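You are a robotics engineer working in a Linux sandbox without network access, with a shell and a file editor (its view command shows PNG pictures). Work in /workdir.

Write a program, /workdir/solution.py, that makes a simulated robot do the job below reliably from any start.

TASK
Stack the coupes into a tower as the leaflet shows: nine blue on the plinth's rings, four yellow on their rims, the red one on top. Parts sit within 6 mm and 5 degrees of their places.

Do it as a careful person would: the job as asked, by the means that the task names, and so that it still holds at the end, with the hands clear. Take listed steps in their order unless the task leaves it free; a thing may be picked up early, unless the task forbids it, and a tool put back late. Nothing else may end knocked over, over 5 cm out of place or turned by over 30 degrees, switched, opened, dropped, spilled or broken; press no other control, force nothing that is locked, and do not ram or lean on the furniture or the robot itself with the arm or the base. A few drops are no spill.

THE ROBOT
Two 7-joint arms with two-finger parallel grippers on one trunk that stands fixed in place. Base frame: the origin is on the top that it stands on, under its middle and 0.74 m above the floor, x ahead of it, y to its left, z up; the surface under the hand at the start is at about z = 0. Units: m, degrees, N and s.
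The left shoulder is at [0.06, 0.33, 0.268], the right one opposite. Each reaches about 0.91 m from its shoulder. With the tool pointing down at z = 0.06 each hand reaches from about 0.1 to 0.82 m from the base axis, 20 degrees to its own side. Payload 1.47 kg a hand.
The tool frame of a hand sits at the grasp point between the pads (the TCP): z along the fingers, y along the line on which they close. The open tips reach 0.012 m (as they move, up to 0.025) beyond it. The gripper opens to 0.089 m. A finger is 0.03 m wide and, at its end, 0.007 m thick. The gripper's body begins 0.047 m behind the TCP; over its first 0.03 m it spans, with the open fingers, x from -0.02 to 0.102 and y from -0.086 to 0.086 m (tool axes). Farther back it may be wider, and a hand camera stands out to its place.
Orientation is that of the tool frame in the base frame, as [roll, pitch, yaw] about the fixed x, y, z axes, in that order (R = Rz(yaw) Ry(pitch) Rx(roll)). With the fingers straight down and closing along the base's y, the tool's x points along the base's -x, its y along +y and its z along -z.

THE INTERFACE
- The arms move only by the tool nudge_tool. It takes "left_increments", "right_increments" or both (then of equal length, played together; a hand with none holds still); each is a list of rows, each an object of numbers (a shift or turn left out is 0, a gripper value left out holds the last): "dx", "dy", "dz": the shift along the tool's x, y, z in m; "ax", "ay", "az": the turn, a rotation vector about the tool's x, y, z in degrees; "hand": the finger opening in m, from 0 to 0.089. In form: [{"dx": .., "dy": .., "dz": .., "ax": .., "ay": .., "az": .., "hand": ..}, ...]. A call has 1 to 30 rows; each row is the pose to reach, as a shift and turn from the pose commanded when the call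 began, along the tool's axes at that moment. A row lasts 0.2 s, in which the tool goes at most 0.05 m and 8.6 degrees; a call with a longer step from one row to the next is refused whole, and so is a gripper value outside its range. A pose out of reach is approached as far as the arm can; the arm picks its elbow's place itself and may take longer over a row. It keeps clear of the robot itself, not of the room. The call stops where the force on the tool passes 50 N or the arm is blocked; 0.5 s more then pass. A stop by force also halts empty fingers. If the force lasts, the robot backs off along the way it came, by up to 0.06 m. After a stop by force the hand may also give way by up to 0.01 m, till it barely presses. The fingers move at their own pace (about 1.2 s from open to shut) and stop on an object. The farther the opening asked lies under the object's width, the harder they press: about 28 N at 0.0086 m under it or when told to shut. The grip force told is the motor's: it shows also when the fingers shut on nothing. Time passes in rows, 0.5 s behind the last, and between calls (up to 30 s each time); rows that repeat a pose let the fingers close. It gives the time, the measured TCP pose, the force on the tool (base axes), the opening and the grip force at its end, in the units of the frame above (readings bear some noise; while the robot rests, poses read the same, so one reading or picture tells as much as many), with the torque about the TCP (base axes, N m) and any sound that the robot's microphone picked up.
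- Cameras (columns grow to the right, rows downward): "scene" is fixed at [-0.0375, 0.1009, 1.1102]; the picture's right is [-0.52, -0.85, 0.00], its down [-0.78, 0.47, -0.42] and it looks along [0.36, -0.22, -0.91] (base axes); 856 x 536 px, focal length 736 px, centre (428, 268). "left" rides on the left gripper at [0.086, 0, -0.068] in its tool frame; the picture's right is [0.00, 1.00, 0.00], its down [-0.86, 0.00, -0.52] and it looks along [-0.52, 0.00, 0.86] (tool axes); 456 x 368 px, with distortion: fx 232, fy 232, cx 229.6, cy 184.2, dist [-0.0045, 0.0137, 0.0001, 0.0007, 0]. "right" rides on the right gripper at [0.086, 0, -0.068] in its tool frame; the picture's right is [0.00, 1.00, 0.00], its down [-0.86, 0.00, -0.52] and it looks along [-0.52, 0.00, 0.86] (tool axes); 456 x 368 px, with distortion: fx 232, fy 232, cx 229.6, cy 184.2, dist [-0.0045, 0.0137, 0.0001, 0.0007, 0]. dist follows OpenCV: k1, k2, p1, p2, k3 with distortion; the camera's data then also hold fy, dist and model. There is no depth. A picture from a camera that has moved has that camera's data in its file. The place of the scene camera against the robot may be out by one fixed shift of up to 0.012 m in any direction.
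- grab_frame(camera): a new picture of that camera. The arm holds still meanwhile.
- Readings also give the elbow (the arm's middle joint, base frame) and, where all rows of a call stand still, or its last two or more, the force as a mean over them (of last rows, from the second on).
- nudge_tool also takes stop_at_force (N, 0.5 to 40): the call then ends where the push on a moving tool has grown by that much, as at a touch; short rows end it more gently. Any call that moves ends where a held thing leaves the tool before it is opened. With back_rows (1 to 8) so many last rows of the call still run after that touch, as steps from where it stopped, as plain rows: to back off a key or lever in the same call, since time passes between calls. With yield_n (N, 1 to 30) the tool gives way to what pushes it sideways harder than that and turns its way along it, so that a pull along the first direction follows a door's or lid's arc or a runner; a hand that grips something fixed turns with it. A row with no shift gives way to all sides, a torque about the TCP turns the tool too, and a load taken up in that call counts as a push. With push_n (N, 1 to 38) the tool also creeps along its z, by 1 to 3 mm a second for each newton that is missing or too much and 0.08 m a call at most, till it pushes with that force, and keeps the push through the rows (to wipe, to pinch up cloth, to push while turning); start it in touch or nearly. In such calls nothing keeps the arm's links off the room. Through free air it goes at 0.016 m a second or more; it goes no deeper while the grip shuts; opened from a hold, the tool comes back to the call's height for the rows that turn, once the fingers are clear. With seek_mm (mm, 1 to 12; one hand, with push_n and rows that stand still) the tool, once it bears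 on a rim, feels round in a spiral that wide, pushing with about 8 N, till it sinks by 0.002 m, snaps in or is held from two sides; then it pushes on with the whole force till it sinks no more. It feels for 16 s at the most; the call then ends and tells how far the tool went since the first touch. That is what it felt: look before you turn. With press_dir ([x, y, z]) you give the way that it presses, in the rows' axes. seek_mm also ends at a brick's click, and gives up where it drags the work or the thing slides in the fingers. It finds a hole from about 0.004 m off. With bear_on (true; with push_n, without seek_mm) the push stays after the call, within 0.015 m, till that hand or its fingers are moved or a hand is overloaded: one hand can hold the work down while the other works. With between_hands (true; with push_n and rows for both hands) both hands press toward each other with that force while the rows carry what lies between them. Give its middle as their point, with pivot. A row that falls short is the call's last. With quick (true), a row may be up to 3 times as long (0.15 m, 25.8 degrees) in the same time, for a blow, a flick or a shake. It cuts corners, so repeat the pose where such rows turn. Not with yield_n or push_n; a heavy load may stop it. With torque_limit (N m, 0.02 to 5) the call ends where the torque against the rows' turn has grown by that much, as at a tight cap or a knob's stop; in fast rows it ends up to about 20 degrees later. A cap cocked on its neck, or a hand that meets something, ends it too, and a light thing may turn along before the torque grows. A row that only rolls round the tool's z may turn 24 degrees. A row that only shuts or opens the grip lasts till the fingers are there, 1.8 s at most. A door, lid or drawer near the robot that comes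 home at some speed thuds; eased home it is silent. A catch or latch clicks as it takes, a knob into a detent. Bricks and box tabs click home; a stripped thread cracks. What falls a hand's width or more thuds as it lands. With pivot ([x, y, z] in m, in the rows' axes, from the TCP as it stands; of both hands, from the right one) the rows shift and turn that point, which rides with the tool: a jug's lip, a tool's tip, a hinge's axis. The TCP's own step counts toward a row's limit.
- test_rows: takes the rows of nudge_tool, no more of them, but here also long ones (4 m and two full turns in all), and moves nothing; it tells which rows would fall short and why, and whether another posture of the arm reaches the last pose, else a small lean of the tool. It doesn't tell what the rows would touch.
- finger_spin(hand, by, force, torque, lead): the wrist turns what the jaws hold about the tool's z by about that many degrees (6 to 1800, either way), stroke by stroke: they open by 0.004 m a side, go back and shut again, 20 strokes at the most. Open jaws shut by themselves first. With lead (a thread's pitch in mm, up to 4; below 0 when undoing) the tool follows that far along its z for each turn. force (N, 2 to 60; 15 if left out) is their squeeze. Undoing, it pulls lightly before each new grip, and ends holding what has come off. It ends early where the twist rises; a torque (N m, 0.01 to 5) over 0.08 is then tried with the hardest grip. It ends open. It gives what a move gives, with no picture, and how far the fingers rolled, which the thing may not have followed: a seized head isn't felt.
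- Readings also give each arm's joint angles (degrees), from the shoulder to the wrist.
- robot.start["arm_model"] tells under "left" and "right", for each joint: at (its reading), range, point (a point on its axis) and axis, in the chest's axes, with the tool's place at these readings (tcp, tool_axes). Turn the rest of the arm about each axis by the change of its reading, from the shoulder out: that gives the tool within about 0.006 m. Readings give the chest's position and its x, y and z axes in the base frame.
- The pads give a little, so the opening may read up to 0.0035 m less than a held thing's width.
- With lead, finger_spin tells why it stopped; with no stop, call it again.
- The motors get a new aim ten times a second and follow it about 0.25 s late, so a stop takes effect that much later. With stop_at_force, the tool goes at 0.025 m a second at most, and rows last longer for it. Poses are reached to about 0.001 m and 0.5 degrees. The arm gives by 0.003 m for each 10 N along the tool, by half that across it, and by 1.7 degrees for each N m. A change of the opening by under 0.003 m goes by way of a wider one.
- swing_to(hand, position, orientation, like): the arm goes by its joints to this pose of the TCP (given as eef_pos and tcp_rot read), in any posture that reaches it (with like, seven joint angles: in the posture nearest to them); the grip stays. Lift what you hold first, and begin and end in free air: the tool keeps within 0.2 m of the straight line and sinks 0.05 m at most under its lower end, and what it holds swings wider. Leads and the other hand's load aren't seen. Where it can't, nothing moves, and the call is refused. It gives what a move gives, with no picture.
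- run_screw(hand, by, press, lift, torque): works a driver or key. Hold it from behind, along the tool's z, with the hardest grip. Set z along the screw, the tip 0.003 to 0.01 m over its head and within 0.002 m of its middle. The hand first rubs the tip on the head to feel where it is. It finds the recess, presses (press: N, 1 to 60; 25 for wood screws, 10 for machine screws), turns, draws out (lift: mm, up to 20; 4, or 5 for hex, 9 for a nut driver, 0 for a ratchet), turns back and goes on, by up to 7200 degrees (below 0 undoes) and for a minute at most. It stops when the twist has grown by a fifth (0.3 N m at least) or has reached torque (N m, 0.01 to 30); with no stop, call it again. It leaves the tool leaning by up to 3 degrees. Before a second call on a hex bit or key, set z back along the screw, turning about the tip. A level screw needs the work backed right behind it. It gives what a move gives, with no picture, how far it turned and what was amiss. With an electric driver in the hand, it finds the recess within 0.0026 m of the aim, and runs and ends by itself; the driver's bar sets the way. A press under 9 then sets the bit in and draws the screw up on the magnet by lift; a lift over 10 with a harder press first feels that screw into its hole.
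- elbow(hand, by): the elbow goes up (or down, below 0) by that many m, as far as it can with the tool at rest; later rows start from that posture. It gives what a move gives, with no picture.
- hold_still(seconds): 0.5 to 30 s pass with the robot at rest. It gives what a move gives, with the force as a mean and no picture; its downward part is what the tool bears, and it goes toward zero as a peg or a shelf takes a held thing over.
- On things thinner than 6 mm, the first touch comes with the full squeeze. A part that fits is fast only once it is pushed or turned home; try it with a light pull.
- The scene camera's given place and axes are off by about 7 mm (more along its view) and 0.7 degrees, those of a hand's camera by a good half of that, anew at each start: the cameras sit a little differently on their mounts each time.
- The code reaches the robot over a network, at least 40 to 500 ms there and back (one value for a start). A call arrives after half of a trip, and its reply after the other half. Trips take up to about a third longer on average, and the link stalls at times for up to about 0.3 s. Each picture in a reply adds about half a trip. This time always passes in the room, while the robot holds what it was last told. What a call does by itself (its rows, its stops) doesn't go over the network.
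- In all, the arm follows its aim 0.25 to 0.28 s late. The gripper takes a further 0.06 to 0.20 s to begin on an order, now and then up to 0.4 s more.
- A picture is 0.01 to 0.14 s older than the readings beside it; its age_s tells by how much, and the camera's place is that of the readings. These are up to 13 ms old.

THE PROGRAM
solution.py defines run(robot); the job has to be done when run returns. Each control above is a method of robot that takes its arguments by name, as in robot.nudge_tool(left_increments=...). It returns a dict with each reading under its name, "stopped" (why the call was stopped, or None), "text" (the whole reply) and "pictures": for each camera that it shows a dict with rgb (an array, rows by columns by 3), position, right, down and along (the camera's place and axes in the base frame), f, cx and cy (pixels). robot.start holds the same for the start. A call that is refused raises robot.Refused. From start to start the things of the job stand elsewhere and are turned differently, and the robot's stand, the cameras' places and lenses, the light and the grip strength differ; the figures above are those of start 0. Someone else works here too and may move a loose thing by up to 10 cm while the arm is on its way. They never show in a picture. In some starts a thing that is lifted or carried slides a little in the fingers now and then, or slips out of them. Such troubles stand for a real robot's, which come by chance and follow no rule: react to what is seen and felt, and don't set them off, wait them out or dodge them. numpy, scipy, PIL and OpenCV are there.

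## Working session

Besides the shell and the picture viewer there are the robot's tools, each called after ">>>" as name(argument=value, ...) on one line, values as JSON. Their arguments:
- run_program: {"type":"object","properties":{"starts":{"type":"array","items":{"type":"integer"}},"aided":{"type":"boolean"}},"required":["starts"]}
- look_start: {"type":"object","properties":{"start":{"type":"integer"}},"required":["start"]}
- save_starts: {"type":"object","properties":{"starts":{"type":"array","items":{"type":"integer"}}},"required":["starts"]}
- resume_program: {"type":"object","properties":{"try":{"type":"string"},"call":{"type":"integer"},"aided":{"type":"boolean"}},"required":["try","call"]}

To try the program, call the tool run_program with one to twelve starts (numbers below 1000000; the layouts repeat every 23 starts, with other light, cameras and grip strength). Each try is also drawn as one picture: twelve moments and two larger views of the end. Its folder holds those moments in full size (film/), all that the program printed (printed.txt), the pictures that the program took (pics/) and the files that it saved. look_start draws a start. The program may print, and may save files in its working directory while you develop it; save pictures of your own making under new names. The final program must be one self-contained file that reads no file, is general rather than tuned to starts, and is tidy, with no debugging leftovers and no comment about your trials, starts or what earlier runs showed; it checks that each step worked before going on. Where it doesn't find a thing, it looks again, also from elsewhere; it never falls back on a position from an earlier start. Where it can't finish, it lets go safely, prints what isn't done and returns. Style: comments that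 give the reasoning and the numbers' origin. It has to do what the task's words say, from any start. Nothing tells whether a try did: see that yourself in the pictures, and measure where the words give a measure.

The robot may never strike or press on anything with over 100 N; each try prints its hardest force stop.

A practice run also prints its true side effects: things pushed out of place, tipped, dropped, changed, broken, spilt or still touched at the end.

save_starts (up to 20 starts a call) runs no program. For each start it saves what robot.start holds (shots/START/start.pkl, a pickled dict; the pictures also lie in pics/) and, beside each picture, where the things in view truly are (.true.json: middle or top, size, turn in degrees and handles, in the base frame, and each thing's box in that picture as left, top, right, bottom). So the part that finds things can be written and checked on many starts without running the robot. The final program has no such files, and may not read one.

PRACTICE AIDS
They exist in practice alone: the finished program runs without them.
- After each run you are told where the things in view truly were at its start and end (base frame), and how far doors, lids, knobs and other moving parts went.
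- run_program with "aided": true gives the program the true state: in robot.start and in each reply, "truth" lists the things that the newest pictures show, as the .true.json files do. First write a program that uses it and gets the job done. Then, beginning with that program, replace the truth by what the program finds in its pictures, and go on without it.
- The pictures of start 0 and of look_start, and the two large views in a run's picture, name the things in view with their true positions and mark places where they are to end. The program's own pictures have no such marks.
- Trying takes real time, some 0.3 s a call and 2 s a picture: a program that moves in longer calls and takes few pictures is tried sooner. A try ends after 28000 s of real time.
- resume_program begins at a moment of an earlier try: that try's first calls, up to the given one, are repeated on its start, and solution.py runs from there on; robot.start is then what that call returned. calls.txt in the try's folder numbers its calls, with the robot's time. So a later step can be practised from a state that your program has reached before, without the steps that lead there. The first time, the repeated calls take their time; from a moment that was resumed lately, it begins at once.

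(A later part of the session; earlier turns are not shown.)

```bash
cd /workdir/dev; cat p4_job.py
```

```text
# ---------------------------------------------------------------- choosing the next move

GRIP_HEIGHT = HEIGHT - 0.010   # there the pads cover the bowl's straight wall
CRAMPED = 0.215                # nearer to its own base than this, an arm can't point straight down
PITCHES = (0, 20, -20, 32, -32, 44, -44, -55)   # further down, the camera would meet the table
LEANS = (32, -44, -32, 20, -55)                 # a quarter turn on, these leave the hand the most room
BARRED = 20.0                  # a cost far over that of any pose that an arm can hold

Move = namedtuple("Move", "arm coupe pick put sole slot")


def grip_pose(coupe, pitch, yaw):
    """The tool round a bowl, 5 mm toward the camera and so away from the neighbours in the tower."""
    pose = np.array([*coupe.along(GRIP_HEIGHT), 180.0, pitch, yaw])
    return shifted(pose, axes_of(pose).apply((0.005, 0, -0.004)))


def can_set(pose, coupe, stand):
    """Whether the hand, which turns with the coupe, stays above it when that is stood up, or else laid down."""
    _, across, along = axes_of(pose).apply(coupe.axis, inverse=True)
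    return -along > 0.3 and abs(across) < 0.2 if stand else abs(along) < 0.85


def set_down(pose, coupe, sole):
    """The tool pose that brings the coupe, held as it is at `pose`, to `sole`.

    It comes upright or, if the sole is to be a bowl's radius up, on its side with the hand on top.
    """
    up = coupe.axis
    if sole[2] == BOWL_RADIUS:
        up = np.cross(np.cross(up, axes_of(pose).apply([0, 0, -1.0])), up)
    turn = Rotation.align_vectors([0, 0, 1.0], up)[0]
    if turn.magnitude() < np.radians(3 if sole[2] else 8):
        # That is within the error of measuring it, and on the table a coupe rights itself from more.
        turn = Rotation.identity()
    return continued(np.append(sole + turn.apply(pose[:3] - coupe.sole), (turn * axes_of(pose)).as_euler("xyz", degrees=True)), pose)


def over(pick):
    """The pose from which a coupe gets a last look, with the whole hand over the rims."""
    return backed(pick, max(LOW + hand_depth(pick), pick[2] + 0.06))


def alike(pose, other, distance, angle):
    return np.linalg.norm(pose[:3] - other[:3]) < distance and np.abs(pose[4:] - other[4:]).sum() < angle


class Planner:
    """Chooses which arm takes which coupe where, and with what grip."""

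    def __init__(self, arms, scene, pilot):
        self.arms, self.scene, self.pilot = arms, scene, pilot
        self.forget()
        # Bowls stand 6 mm apart, too close for a finger. So each level grows from one corner
        # along a diagonal, with the fingers across it and the camera ahead, where it sees the
        # foot on bare slate. Take the diagonal that suits the arms best.
        fronts = [cell for cell in RINGS if cell.all()]
        tables = [self.slot_costs(front) for front in fronts]
        scores = [table.min(0).sum() + 0.1 * table.sum() + abs(wrap(scene.plinth[2] + heading(front))) / 45
                  for front, table in zip(fronts, tables)]
        self.front, costs = fronts[np.argmin(scores)], tables[np.argmin(scores)]
        self.can_fill = {arm: {slot for slot, cost in zip(scene.slots, row) if cost < BARRED} for arm, row in zip(arms, costs)}
        dbg("front", self.front, np.round(scores, 1), "\n", costs.round(1))  #D

    def forget(self):
        """Start afresh with what keeps the moves from going round in circles."""
        self.failed = {arm: [] for arm in self.arms}   # picks and puts that went wrong
        self.spots_used = []
        self.stalls = Counter()   # by the tower's size: how often no coupe could go straight in

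    def put_cost(self, arm, slot, coupes):
        """The cost of the best put from straight above among these coupes, BARRED if there is none."""
        coupe = Coupe(slot.colour, self.scene.sole_of(slot))
        puts = self.slot_puts(arm, coupe, grip_pose(coupe, 0, 0), slot, self.scene.points(coupes))
        return min([cost for cost, _ in puts], default=BARRED)

    def slot_costs(self, front):
        """[arm, slot]: the put's cost if the tower grows toward this corner."""
        self.front, scene = front, self.scene
        return np.array([[self.put_cost(arm, slot, [Coupe(other.colour, scene.sole_of(other)) for other in scene.slots
                                                    if self.precedes(other, slot)]) for slot in scene.slots] for arm in self.arms])

    def precedes(self, slot, other):
        return slot.level < other.level or (slot.level == other.level and slot is not other
                                            and ((other.cell - slot.cell) * self.front >= 0).all())

    def next_slots(self):
        gaps = self.scene.gaps()
        return [slot for slot in gaps if not any(self.precedes(other, slot) for other in gaps)]

    def littered(self):
        """Whether a fallen coupe lies where the tower would wall it in."""
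        return any(coupe.fallen and self.scene.off_plinth(coupe.along(HEIGHT / 2)) < 0.05 for coupe in self.scene.loose)

    @property
    def ahead(self):
        return self.scene.plinth[2] + heading(self.front)

    def entry(self, move):
        """The pose in which the coupe is measured before it goes in: up a little, and ahead."""
        return shifted(move.put, (*(0.02 * unit(self.ahead) * bool(move.slot)), OVER))

    # ------------------------------------------------------------ grips

    def ranked(self, arm, poses, points):
        """(cost, pose) of those poses that the arm can hold with its hand off these points."""
        points = points[np.linalg.norm(points[:, :2] - poses[0][:2], axis=1) < 0.3]
        for pose in poses:
            # The wrist ends at 175 degrees, and near that the elbow swings wide.
            if abs(arm.twist(pose)) > 140 or any(alike(pose, other, 0.02, 17) for other in self.failed[arm]):
                continue
            if (room := clearance(pose, points)) > 0.002 and self.pilot.strain(arm, pose) < np.inf:
                yield 0.005 / min(room, 0.02) + self.pilot.strain(arm, pose), pose

    def grip(self, coupe, pitch, yaw):
        """The pose for a grip, raised if the fingers, which grow 2 mm as they shut, would meet table or plinth."""
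        pose = grip_pose(coupe, pitch, yaw)
        floor = PLINTH_TOP * (self.scene.off_plinth(hand_corners(pose)[:2]).min() < 0.012)
        return raised(pose, np.clip(floor + 0.005 + hand_depth(pose) - pose[2], 0, 0.015))

    def picks(self, arm, coupe, pitch, points):
        bearing = arm.bearing(coupe.sole)
        if coupe.lying:
            # The fingers close square to its axis, or so little askew that both pads still meet the bowl.
            twists = wrap(heading(coupe.axis) + np.add.outer((0, 20, -20, 35, -35), (0, 180)).ravel() - bearing)
        elif self.scene.off_plinth(coupe.sole) < 0:
            twists = wrap(self.ahead + np.arange(0, 360, 15) - bearing)
        else:
            twists = np.arange(-135, 136, 15)
        return self.ranked(arm, [self.grip(coupe, pitch, bearing + twist) for twist in twists], points)

    def puts(self, arm, coupe, pick, sole, twists, points):
        pose = set_down(pick, coupe, sole)
        return self.ranked(arm, [np.array([*(sole[:2] + turned(pose[:2] - sole[:2], yaw - pose[5])), *pose[2:5], yaw])
                                 for yaw in arm.bearing(sole) + np.asarray(twists)], points)

    def slot_puts(self, arm, coupe, pick, slot, points):
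        sole = self.scene.sole_of(slot)
        twists = wrap(self.ahead - arm.bearing(sole) + np.array([0, -20, 20, -40, 40, -60, 60, 180]))
        return [(cost + abs(wrap(pose[5] - self.ahead)) / 30, pose) for cost, pose in self.puts(arm, coupe, pick, sole, twists, points)]

    def grasps(self, arm, coupe, pitches, points, stand=True):
        """Lists of (cost, pose) picks that can stand the coupe up, or else lay it down; those in one list hold it alike."""
        if arm.load:
            if can_set(arm.pose, coupe, stand):
                yield [(0.0, arm.pose)]
            return
        for pitch in pitches:
            picks = list(self.picks(arm, coupe, pitch, points))
            if coupe.lying:
                yield from ([pick] for pick in picks if can_set(pick[1], coupe, stand))
            elif picks and can_set(picks[0][1], coupe, stand):
                yield picks

    def pairings(self, arm, coupe, picks, puts):
        """A few unlike combinations of (cost, pose) picks and (cost, pose, sole, slot) puts."""
        options = [(pick_cost + put_cost + (abs(arm.twist(pick) - arm.twist(put)) + abs(arm.twist(pick) - arm.twist(arm.pose))) / 300,
                    Move(arm, coupe, pick, put, sole, slot)) for pick_cost, pick in picks for put_cost, put, sole, slot in puts]
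        tried = []
        for _, move in sorted(options, key=lambda option: option[0]):
            if len(tried) < 4 and not any(alike(move.pick, other.pick, 0.02, 25) and alike(move.put, other.put, 0.05, 30)
                                          for other in tried):
                tried.append(move)
                yield move

    # ------------------------------------------------------------ moves

    def into_tower(self, coupes, arms, pitches=(0,)):
        """Moves that bring one of these coupes straight into the tower, best first."""
        slots = self.next_slots()

        def effort(pair):
            """Near coupes first, with the nearer arm and few changes of arm. An arm that can
            fill only some slots goes first, lest its coupes have to be handed over."""
            arm, coupe = pair
            return (np.linalg.norm(coupe.sole[:2] - self.scene.plinth[:2]) + 0.4 * (arm in self.pilot.at_home)
                    + 3 * max(arm.reach(coupe.sole) - self.pilot.other(arm).reach(coupe.sole), 0)
                    - any(slot.colour == coupe.colour and slot not in self.can_fill[arm] for slot in self.scene.gaps()))

        for arm, coupe in sorted(product(arms, coupes), key=effort):
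            if coupe.colour == slots[0].colour and not coupe.fallen and not self.littered():
                points = self.scene.points(self.scene.coupes(but=coupe))
                for picks in self.grasps(arm, coupe, pitches, points):
                    # The slots nearest the arm's base are best left to the other arm.
                    yield from self.pairings(arm, coupe, picks, [
                        (cost - arm.reach(pose), pose, self.scene.sole_of(slot), slot)
                        for slot in slots for cost, pose in self.slot_puts(arm, coupe, picks[0][1], slot, points)])

    def free_spots(self, arm, coupe, taker, shunned, extra):
        """Soles on the bare table, nearest first, with extra room round them, where the taker can grip a coupe."""
        scene, spots = self.scene, table_grid(0.03).reshape(-1, 2)
        good = ((scene.off_plinth(spots) > 0.06 + extra) & (np.abs(spots[:, 1] - scene.walls.mean()) < WALL - 0.14)
                & (spots[:, 0] > 0.12) & (spots[:, 0] < scene.leaflet[0] - 0.06)
                & (np.maximum(arm.reach(spots), taker.reach(spots)) < 0.68)
                & (np.min([each.reach(spots) for each in self.arms], 0) > CRAMPED + 0.03))
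        for place, room in ([(other.along(0.04), 0.085 + extra + 0.04 * other.fallen) for other in scene.coupes(but=coupe)]
                            + [(place, 0.17) for place in shunned] + [(place, 0.02) for place in self.spots_used]):
            good &= np.linalg.norm(spots - place[:2], axis=1) > room
        points, chosen = scene.points(scene.coupes(but=coupe)), []
        for spot in sorted(at_height(spots[good], 0), key=lambda spot: np.linalg.norm(spot - coupe.sole)):
            if all(np.linalg.norm(spot - other) > 0.05 for other in chosen):
                chosen.append(spot)
                if any(self.picks(taker, Coupe(coupe.colour, spot), 0, points)):
                    yield spot

    def aside(self, coupe, arms, shunned, stand=True, takers=()):
        """Moves that stand or lay a coupe on the table, where an arm that can build with it can get it."""
        points = self.scene.points(self.scene.coupes(but=coupe))
        pitches = dict.fromkeys(LEANS + PITCHES) if stand and coupe.lying else PITCHES
        slots = ([slot for slot in self.next_slots() if slot.colour == coupe.colour]
                 or [slot for slot in self.scene.gaps() if slot.colour == coupe.colour])
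        for arm in sorted(arms, key=lambda arm: arm.reach(coupe.sole)):
            for taker in takers or sorted((arm, self.pilot.other(arm)), key=lambda taker: -len(self.can_fill[taker] & set(slots))):
                spots = None
                for picks in self.grasps(arm, coupe, pitches, points, stand):
                    if spots is None:
                        # On its side, a coupe reaches 0.055 further from its sole.
                        spots = [spot + (0, 0, 0 if stand else BOWL_RADIUS)
                                 for spot in islice(self.free_spots(arm, coupe, taker, shunned, 0 if stand else 0.045), 12)]
                    yield from self.pairings(arm, coupe, picks, [
                        (cost + 4 * np.linalg.norm(spot - coupe.sole), pose, spot, None) for spot in spots
                        for cost, pose in self.puts(arm, coupe, picks[0][1], spot, np.arange(-135, 136, 45), points)])

    def awkward(self, coupe):
        """Whether a coupe has fallen, is on the plinth, or can't be gripped from straight above."""
        points = self.scene.points(self.scene.coupes(but=coupe))
        return (coupe.fallen or self.scene.off_plinth(coupe.sole) < 0.02
                or not any(any(self.picks(arm, coupe, 0, points)) for arm in sorted(self.arms, key=lambda arm: arm.reach(coupe.sole))))

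    def clearing(self, place, spared, shunned):
        """Moves that take away the loose coupes round a place, but for the spared ones."""
        near = sorted((coupe for coupe in self.scene.loose if coupe not in spared and np.linalg.norm(coupe.sole[:2] - place[:2]) < 0.16),
                      key=lambda coupe: np.linalg.norm(coupe.sole - place))
        yield from self.into_tower(near, self.arms)
        for coupe in near:
            yield from self.aside(coupe, self.arms, shunned)

    def moves(self):
        """All moves that help, the most urgent first."""
        scene = self.scene
        # The tower could later bar the way to the awkward coupes, so they come out first.
        awkward = sorted(filter(self.awkward, scene.loose), key=lambda coupe: (
            -coupe.sole[2].round(2), min(self.arms, key=lambda arm: arm.reach(coupe.sole)) in self.pilot.at_home))
        shunned = [coupe.sole for coupe in awkward]
        for arm in self.arms:
            if arm.load:
                yield from self.into_tower([arm.held], [arm])
                for stand in (True, False):
                    yield from self.aside(arm.held, [arm], shunned, stand)
                return
        for coupe in awkward:
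            yield from self.into_tower([coupe], self.arms)
            yield from self.aside(coupe, self.arms, [other.sole for other in awkward if other is not coupe])
< truncated lines 256-411 >
... self.pilot.at_home)
        # The scene camera is coarse, and an arm or the furniture may hide anything from it. So
        # it only tells the hands where to look.
        views, leads = [scene.look()], scene.leads[:2]
        while missing := len(scene.missing()):
            hints = chain(leads, *map(scene.hints, views[::-1]))
            hint = next((hint for hint in hints if all(np.linalg.norm(hint - place) > 0.1 for place in empty)), None)
            if hint is not None and len(empty) < 8:
                dbg("  hint", hint.round(3), scene.missing())  #D
                leads = [lead for lead in leads if lead is not hint]
                views += self.examine(hint)
                if len(scene.missing()) >= missing:
                    empty.append(hint)
            elif lookouts:
                arm, place, twist = lookouts.pop(0)
                if self.pilot.go(arm, arm.pose_at((*place, 0.34), twist)):
                    views.append(scene.look(arm))
                    scene.note_coupes(views[-1])
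            else:
                break
        scene.leads, self.unfound = [], len(scene.missing())
        dbg("searched; missing", scene.missing(), len(scene.loose))  #D

    def inspect(self):
        """Look at the tower from all round; if something is amiss, look again once that is sorted out."""
        views = self.views_of(self.scene.plinth[:2], (-120, -40, 40, 120))
        self.in_doubt = bool(self.scene.tower()) and not self.scene.note_tower(list(islice(views, 4)))

    # ------------------------------------------------------------ handling a coupe

    def last_look(self, arm, coupe, pose):
        """Go to a pose over a coupe; returns the coupe as it is seen from there."""
        scene = self.scene
        if not self.pilot.go(arm, pose):
            raise Trouble(f"the {arm.side} hand has no way to the {coupe.colour} coupe")
        # Any coupe may have been moved while the arm was on its way.
        view = scene.look(arm)
        seen, share = scene.resting(view, coupe, reaches=(0.014, 0.008, 0.004, 0.002))
        scene.lose(coupe)
        if share >= 0.5:
            scene.loose.append(seen)
        scene.note_coupes(view)
        if share < 0.5:
            raise Trouble(f"the {coupe.colour} coupe is not where it was seen")
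        scene.loose = [other for other in scene.loose if np.linalg.norm(other.along(0.04) - seen.along(0.04)) > 0.04] + [seen]
        if len(scene.missing()) > self.unfound:
            raise Trouble("another coupe is not where it was seen")
        return seen

    def roll_out(self, coupe):
        """Roll a coupe that lies where no grip fits; returns whether an arm could get at it."""
        for arm, *stroke in islice(self.planner.strokes(coupe), 1):
            seen = self.last_look(arm, coupe, over(stroke[0]))
            first, last = (shifted(pose, seen.along(GRIP_HEIGHT) - coupe.along(GRIP_HEIGHT)) for pose in stroke)
            self.scene.lose(seen)
            if arm.feel_to(raised(first, 0.008), force=3) or not arm.feel_to(raised(first, -0.006), force=2, fine=0.014):
                raise Trouble("the fingertip did not come down on the bowl")
            # 3 N, some times its own weight, make it roll rather than the tip slide.
            arm.send(np.linspace(arm.pose, shifted(arm.pose, (last - first)[:2]), 16), push_n=3)
            arm.move(over(last), step=0.025)
            dbg("ROLLED", arm.side, seen.along(0.039).round(3), (last - first)[:2].round(3))  #D
            return True
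        return False

    def fetch(self, move):
        """Go to a coupe, take a last look, and grip it; returns the way on to its place."""
        arm, scene, coupe = move.arm, self.scene, move.coupe
        seen = self.last_look(arm, coupe, over(move.pick))
        yaw = move.pick[5] + wrap(heading(seen.axis) - heading(coupe.axis)) * coupe.lying
        move = move._replace(coupe=seen, pick=self.planner.grip(seen, move.pick[4], yaw))
        ways = self.planner.ways(move, parked=False)
        if not ways:
            raise Trouble(f"the {coupe.colour} coupe can't be got as planned")
        self.pilot.follow(arm, ways[0].steps)
        scene.lose(seen)
        if arm.feel_to(move.pick, force=4):
            raise Trouble("the fingers met something on their way down")
        gap = arm.set_gap(SHUT)
        dbg("pick", arm.side, coupe.colour, seen.sole.round(4), "moved", ((seen.sole - coupe.sole) * 1000).round(1), "gap", gap, arm.read("grip_force"), "twist", round(arm.twist(move.pick)), "pitch", move.pick[4])  #D
        if not arm.holding or abs(gap - 2 * BOWL_RADIUS) > 0.006:
            raise Trouble("the fingers did not close on a bowl")
        arm.held = seen
        return ways[1]

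    def measure_held(self, arm, view, rests_at=None):
        """Update the held coupe's pose from a view; returns whether its outline was found.

        Between the pads it can slide and swing, but hardly go sideways.
        """
        guess, across = arm.held, axes_of(arm.pose).apply([0, 1.0, 0])
        if rests_at is not None:
            guess.sole[2] = rests_at
        swing = guess.axes.apply(across, inverse=True)[:2]
        freedom = np.array([(*np.cross(across, (0, 0, 0.005)), 0, 0), (*across * 0.002, 0, 0),
                            (0, 0, 0.005 if rests_at is None else 0.0003, 0, 0),
                            (0, 0, 0, *swing * 6), (0, 0, 0, -swing[1] * 0.5, swing[0] * 0.5)])
        view, best = self.scene.apart(view, guess), (guess, 0.0)
        for slid, swung in ((0, 0), (-2.5, 0), (2, 0), (0, -2), (0, 2), (0, -4), (0, 4)):
            coupe, share = fit_coupe([view], guess.moved(slid * freedom[2] + swung * freedom[3]), freedom,
                                     reaches=(0.009, 0.005, 0.003, 0.002))
            # A bowl alone fits at any tilt, so a swing needs more of the outline to be believed.
            share -= 0.3 * (coupe.axis @ guess.axis < np.cos(np.radians(6)))
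            if share > best[1] and np.linalg.norm(coupe.along(GRIP_HEIGHT) - guess.along(GRIP_HEIGHT)) < 0.024:
                best = (coupe, share)
            if best[1] > 0.7:
                break
        dbg("  held", ((best[0].sole - guess.sole) * 1000).round(1), "tilt %.1f" % best[0].tilt, round(best[1], 2), "gap", arm.read("finger_gap"))  #D
        if best[1] > 0.4:
            arm.held = best[0]
        return best[1] > 0.4

    def lower(self, arm, sole):
        """Lower the held coupe till it touches down on a sole's place."""
        goal = set_down(arm.pose, arm.held, sole)
        touched = arm.feel_to(raised(goal, 0.005), force=3) or arm.feel_to(raised(goal, -0.006), force=2, fine=0.011)
        dbg("  down", touched, ((arm.held.sole - sole) * 1000).round(1))  #D
        if not touched or arm.held.sole[2] - sole[2] > 0.008:
            raise Trouble("the coupe did not touch down where it should")

    def look_ahead(self, move):
        """From the entry: measure the coupe in the hand, and make sure that its place is as it was."""
        arm, scene = move.arm, self.scene
        view = scene.look(arm)
        self.measure_held(arm, view)
        scene.note_coupes(view)
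        if move.slot and not scene.tower():
            plinth, agreeing = follow_plinth(view.without(bodies(scene.held())), scene.plinth)
            dbg("  plinth", agreeing, ((plinth - scene.plinth) * (1000, 1000, 1, 1000)).round(1))  #D
            if agreeing < 20 or np.linalg.norm(plinth[:2] - scene.plinth[:2]) > 0.003:
                self.planner = None
                raise Trouble("the plinth is not where it was")

    def deliver(self, move, way):
        """Carry the held coupe to its place, set it down by touch, let go and look at it."""
        arm, scene, sole = move.arm, self.scene, move.sole
        self.pilot.follow(arm, way.steps[:-1])
        if arm.feel_to(way.steps[-1], force=3):
            raise Trouble("the coupe met something on its way down")
        self.look_ahead(move)
        goal = set_down(arm.pose, arm.held, sole)
        near = shifted(goal, (*(arm.pose - move.put)[:2] / 5, 0.009))
        if not self.pilot.passable(arm, [near, goal]):
            dbg("  impassable", arm.pose.round(3), goal.round(3), move.put.round(3), *Scout.why)  #D
            raise Trouble("there is no room for the coupe as it is held now")
        if arm.feel_to(near, force=3):
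            raise Trouble("the coupe met something on its way in")
        self.lower(arm, sole)
        for _ in range(2 if move.slot else 0):
            if (not self.measure_held(arm, scene.look(arm), rests_at=sole[2])
                    or (np.linalg.norm((arm.held.sole - sole)[:2]) < CLOSE_ENOUGH / 2 and arm.held.tilt < 3)):
                break
            arm.move(raised(arm.pose, 0.005), raised(set_down(arm.pose, arm.held, sole), 0.008))
            self.lower(arm, sole)
        coupe = Coupe(move.coupe.colour, sole, arm.held.axes if arm.held.tilt > 45 else Rotation.identity())
        arm.let_go()
        scene.leads.insert(0, sole[:2])
        arm.move(backed(arm.pose, arm.pose[2] + 0.045), step=0.025)
        seen, share = scene.resting(scene.look(arm), coupe)
        dbg(f"{move.slot}: off by {((seen.sole - sole) * 1000).round(1)} mm", round(share, 2), arm.side, arm.reading["t"], sole.round(4))  #D
        if share < 0.4:
            raise Trouble("the coupe is not where it was let go")
        if move.slot and np.linalg.norm(seen.sole - sole) < CLOSE_ENOUGH:
            move.slot.coupe, self.impasses = seen, 0
            # Each level gets a look before anything is built on it.
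            self.in_doubt |= all(gap.level != move.slot.level for gap in scene.gaps())
        else:
            scene.loose.append(seen)
            self.planner.spots_used.append(sole)

    def carry_out(self, move):
        arm, failed = move.arm, self.planner.failed[move.arm]
        try:
            if arm.load:
                self.pilot.make_way_for(arm)
                ways = self.planner.ways(move, parked=False)
                if not ways:
                    raise Trouble("there is no way to set the coupe down")
            self.deliver(move, ways[1] if arm.load else self.fetch(move))
        except self.mishaps:
            # The next try must differ, unless the coupe just slipped out.
            if arm.holding or not arm.load:
                failed.append(move.put if arm.load else move.pick)
            raise

    # ------------------------------------------------------------ the whole

    def park_all(self):
        # One arm may have to wait till the other is out of its way.
        for arm in self.arms * 2:
            self.pilot.park(arm)

    def recover(self):
        """After trouble: get the hands clear, and find out what they hold."""
        # A coupe that has fallen rolls for up to three seconds.
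        reading = self.robot.hold_still(seconds=3)
        for arm in self.arms:
            arm.settle(reading, arm.pose)
            if arm.load and arm.holding:
                arm.move(raised(arm.pose, 0.015))
                self.measure_held(arm, self.scene.look(arm))
                continue
            if arm.load:
                self.scene.leads.insert(0, arm.pose[:2])
            if arm.load or arm.read("finger_gap") < OPEN - 0.005:
                arm.let_go()
            if arm.pose[2] < LOW + hand_depth(arm.pose) - 0.01:
                arm.move(over(arm.pose), step=0.025)
        # What fell, or was met, may have upset the tower.
        self.in_doubt |= len(self.scene.missing()) > self.unfound

    def loosen(self):
        """No move was found: change what may stand in the way; returns whether anything is left to try."""
        self.impasses += 1
        blockers = [slot for slot in self.scene.slots if slot.coupe
                    and (self.planner.littered() or any(self.planner.precedes(gap, slot) for gap in self.scene.gaps()))]
        dbg("IMPASSE", self.impasses, [(c.colour, c.sole.round(3), round(c.tilt)) for c in self.scene.loose], [str(s) for s in self.planner.next_slots()], self.scene.missing())  #D
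        if self.impasses < 6 and any(self.roll_out(coupe) for coupe in self.scene.loose if coupe.lying):
            return True
        if self.impasses > 1 and blockers and not self.scene.missing():
            # The fingers don't fit into a hole in the tower, or round a coupe that lies against
            # it. So the tower comes down, from where it ended, till they do.
            self.scene.vacate(max(blockers, key=lambda slot: (slot.level, slot.cell @ self.planner.front)))
        elif self.impasses > 2:
            return False
        for coupe in filter(lambda coupe: coupe.fallen, self.scene.loose):
            # It may have been seen wrongly, or have rolled on since.
            self.scene.lose(coupe)
        self.planner.forget()
        self.unfound = 0
        self.park_all()
        return True

    def step(self):
        """Do what is most urgent; returns whether there is more to do."""
        scene = self.scene
        self.unfound = min(self.unfound, len(scene.missing()))
        if not self.planner:
            self.survey()
        elif len(scene.missing()) > self.unfound and not scene.held():
            self.search()
        elif self.in_doubt and not scene.held():
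            self.inspect()
        elif not scene.gaps():
            return False
        elif move := self.planner.choose():
            self.carry_out(move)
        else:
            return self.loosen()
        return True

    def finish(self):
        """Set down what is still in a hand, right where it is, and take the hands away."""
        for arm in self.arms:
            if arm.load:
                with suppress(*self.mishaps):
                    arm.feel_to(raised(arm.pose, -arm.held.shell()[:, 2].min() - 0.005), force=2)
                with suppress(*self.mishaps):
                    arm.let_go()
                    arm.move(backed(arm.pose, arm.pose[2] + 0.06), step=0.025)
        with suppress(*self.mishaps):
            self.park_all()

    def build(self):
        # Fourteen coupes take some 20 steps, and a mishap 3 to 5 more.
        in_a_row = 0
        for _ in range(90):
            try:
                if in_a_row:
                    self.recover()
                if not self.step():
                    break
                in_a_row = 0
            except self.mishaps as trouble:
                print(f"Trouble: {trouble}.")
                dbg("TROUBLE", trouble, *(arm.pose.round(3) for arm in self.arms if arm not in self.pilot.at_home), "" if isinstance(trouble, Trouble) else __import__("traceback").format_exc())  #D
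                in_a_row += 1
                if in_a_row > 7:
                    break
        self.finish()
        gaps = self.scene.gaps()
        print("Not done: " + ", ".join(map(str, gaps)) + "." if gaps else "The tower stands.")


def run(robot):
    Job(robot).build()
```

```bash
cd /workdir/dev; sed -n 254,413p p4_job.py
```

```text
            yield from self.into_tower([coupe], self.arms)
            yield from self.aside(coupe, self.arms, [other.sole for other in awkward if other is not coupe])
        for coupe in awkward:
            yield from self.clearing(coupe.sole, awkward, shunned)
            if coupe.fallen:
                # One that is upside down, or can't be got from the rim's side, takes two turns.
                yield from self.aside(coupe, self.arms, shunned, stand=False)
        yield from self.into_tower(scene.loose, self.arms)
        slots = self.next_slots()
        wanted = [coupe for coupe in scene.loose if coupe.colour == slots[0].colour and not self.littered()]
        takers = [arm for arm in self.arms if any(self.put_cost(arm, slot, scene.coupes()) < BARRED for slot in slots)]
        self.stalls[len(scene.tower())] += 1
        if takers and self.stalls[len(scene.tower())] < 3:
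            # No arm that can fill a slot gets to a coupe for it: hand one over.
            for coupe in sorted(wanted, key=lambda coupe: -np.linalg.norm(coupe.sole[:2] - scene.plinth[:2])):
                if not any(np.linalg.norm(coupe.sole - spot) < 0.01 for spot in self.spots_used[-1:]):
                    yield from self.aside(coupe, self.arms, shunned, takers=takers)
        yield from self.into_tower(wanted, self.arms, PITCHES[1:5])
        for slot in slots if wanted else ():
            yield from self.clearing(scene.sole_of(slot), [], [scene.sole_of(slot)])

    def ways(self, move, parked):
        """The ways to the coupe and on to its place, if the arm can also get home from there."""
        arm, plan, others = move.arm, self.pilot.plan, self.scene.coupes(but=move.coupe)
        fetch = (Way([], arm.angles) if arm.load else
                 plan(arm, arm.pose, arm.angles, [over(move.pick), move.pick], others + [move.coupe], parked=parked))
        carry = fetch and plan(arm, move.pick, fetch.angles, [self.entry(move), move.put], others, move.coupe, parked)
        if carry and (arm not in self.pilot.homes or plan(arm, move.put, carry.angles, [self.pilot.homes[arm].pose],
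                                                          others + [carried(move.coupe, move.pick, move.put)], parked=True)):
            return fetch, carry
        dbg("  no", "leave" if carry else "carry" if fetch else "fetch", arm.side, move.coupe.sole.round(3), round(arm.twist(move.pick)), round(move.pick[4]), "->", move.sole.round(3), round(arm.twist(move.put)), *Scout.why)  #D
        return None

    def choose(self):
        return next((move for move in self.moves() if self.ways(move, parked=True)), None)

    def strokes(self, coupe):
        """(arm, first pose, last pose) with which one fingertip rolls a lying coupe toward its freer side."""
        points = self.scene.points(self.scene.coupes(but=coupe))
        way = max(heading(coupe.axis) + np.array([90, -90]),
                  key=lambda way: coupe.moved((*(0.03 * unit(way)), 0, 0, 0)).clearance(points))
        # The tip ends 0.02 under the TCP. The bowl goes half as far as the tip, so it passes under 0.022 of its 0.03.
        tip = coupe.along(GRIP_HEIGHT + 0.003) + (*(-0.011 * unit(way)), BOWL_RADIUS + 0.02)
        for arm, turn, finger in product(sorted(self.arms, key=lambda arm: arm.reach(tip)), (0, 180), (1, -1)):
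            place = tip + (*(finger * (OPEN / 2 + 0.004) * unit(way + 90)), 0)
            first = arm.pose_at(place, wrap(way + turn - arm.bearing(place)))
            last = shifted(first, 0.044 * unit(way))
            if self.pilot.strain(arm, over(first)) < np.inf and self.pilot.plan(
                    arm, arm.pose, arm.angles, [over(first), raised(first, 0.006), raised(last, 0.006), over(last)],
                    self.scene.coupes(), parked=True):
                yield arm, first, last


# ---------------------------------------------------------------- the job

class Job:
    def __init__(self, robot):
        self.robot = robot
        self.arms = [Arm(robot, "left"), Arm(robot, "right")]
        self.scene = Scene(robot, self.arms)
        self.pilot = Pilot(self.arms, self.scene)
        self.planner = None
        self.mishaps = (Trouble, robot.Refused, ValueError)   # the last from a fit with nothing to go by
        self.unfound = 0        # so many coupes were still missing after the last search
        self.impasses = 0       # so often no move was found since the tower last grew
        self.in_doubt = False   # whether the tower is due for a look

    # ------------------------------------------------------------ finding things

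    def find_plinth(self, views):
        """The plinth's rough place, from these views or else from over the table."""
        def more_views():
            for (x, y), arm in product(((0.42, 0.22), (0.36, 0.10), (0.46, 0.0), (0.30, 0.05)), self.arms):
                if self.pilot.travel(arm, arm.pose_at((x, y * arm.outward, 0.36))):
                    yield self.scene.look(arm)
                    yield self.scene.look()

        for view in chain(views, more_views()):
            if (plinth := plinth_in(view)) is not None:
                return plinth
        raise Trouble("the plinth was not found")

    def circle_plinth(self, arm, height):
        """Three views of the plinth from this arm's hand, as far as they can be had."""
        plinth, views = self.scene.plinth, []
        for twist, aside in ((-100, 0.07), (0, -0.04), (100, 0.07))[::1 if arm.twist(arm.pose) < 0 else -1]:
            place = plinth[:2] + max(aside, 0.29 - arm.reach(plinth)) * unit(arm.bearing(plinth))
            if any(self.pilot.go(arm, arm.pose_at(at_height(place, z), twist * share))
                   for z, share in product((height, height + 0.06), (1.0, 0.7, 0.4))):
                views.append(self.scene.look(arm))
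        return views

    def survey(self):
        """Find the plinth, calibrate the cameras on its rings, then find the room and the coupes."""
        scene, sightings = self.scene, []
        views = list(scene.first_views) if scene.plinth is None else [scene.look()]
        scene.plinth = self.find_plinth(views)

        def take(fresh):
            views.extend(fresh)
            sightings.extend((view, plinth) for view in fresh if (plinth := plinth_in(view)) is not None)
            scene.note_room(views)

        for height, arm in product((0.22, 0.27), self.arms):
            if sum(view.camera == arm.side for view, _ in sightings) < 2:
                self.pilot.find_homes()
                take(self.circle_plinth(arm, height))
        if not sightings:
            raise Trouble("the plinth's rings were not seen well enough")
        # With both arms parked, the scene camera sees the plinth, and the hands the table's sides.
        self.park_all()
        take([scene.look(arm) for arm in (None, *self.arms)])
        plinth, mounts, error = calibrate(sightings)
        # Views that belong together fit to about 0.2 mm.
        if error > 0.6:
            raise Trouble("the views of the plinth's rings don't agree")
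        scene.plinth = plinth
        scene.mounts.update(mounts)
        for view in views:
            view.remount(scene.mounts[view.camera])
        scene.note_room(views)
        self.pilot.find_homes()
        for view in views:
            if view.camera != "scene":
                scene.note_coupes(view)
        self.planner = Planner(self.arms, scene, self.pilot)
        dbg(f"plinth at {scene.plinth.round(4)}, rings fit to {error:.2f} mm; leaflet at {scene.leaflet.round(3)}; middle {scene.walls.mean():.3f}", {c: (m * (1000, 1000, 1000, 57, 57, 57)).round(1).tolist() for c, m in mounts.items()})  #D

    def views_of(self, place, twists):
        """Views of a place, one by one as far as they can be had, from the sides that the twists give."""
        z = max([0.25] + [coupe.sole[2] + HEIGHT + 0.085 for coupe in self.scene.tower() if np.linalg.norm(coupe.sole[:2] - place) < 0.3])
        arms = sorted(self.arms, key=lambda arm: (arm.reach(place) < 0.1, arm.reach(place) + 0.1 * (arm in self.pilot.at_home)))
        for arm, twist in product(arms, twists):
            yaw = arm.bearing(place) + twist
            # The camera looks back under the hand, so the hand goes beyond the place.
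            if any(self.pilot.go(arm, np.array([*(place + beyond * unit(yaw)), z, 180, 0, yaw])) for beyond in (0.08, 0.16, 0.24, 0.0)):
                yield self.scene.look(arm)

    def examine(self, place):
        """Look at a place from more sides, till a missing coupe is found or none shows there; returns the views."""
        scene, views, missing = self.scene, [], len(self.scene.missing())
        for view in islice(self.views_of(place, (-50, 50, 0, -110, 110)), 4):
            views.append(view)
            scene.note_coupes(view)
            if len(views) > 1:
                scene.note_strays(views, place)
            showing = any(np.linalg.norm(hint - place) < 0.12 for view in views for hint in scene.hints(view))
            if len(scene.missing()) < missing or (len(views) > 1 and not showing):
                break
        return views

    def search(self):
        """Look for the missing coupes: where they went missing, wherever their colour shows, and all over the table."""
        scene, empty = self.scene, []
        lookouts = [(arm, (x, scene.walls.mean() + aside * arm.outward), twist) for arm in self.arms
                    for x, aside, twist in ((0.38, 0.42, 0), (0.45, 0.28, -130 * arm.outward), (0.30, 0.08, 0), (0.48, 0.05, 0),
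                                            (0.24, 0.48, 0), (0.54, 0.40, 0), (0.2, 0.0, 90 * arm.outward))]
        lookouts.sort(key=lambda lookout: lookout[0] in self.pilot.at_home)
        # The scene camera is coarse, and an arm or the furniture may hide anything from it. So
        # it only tells the hands where to look.
```

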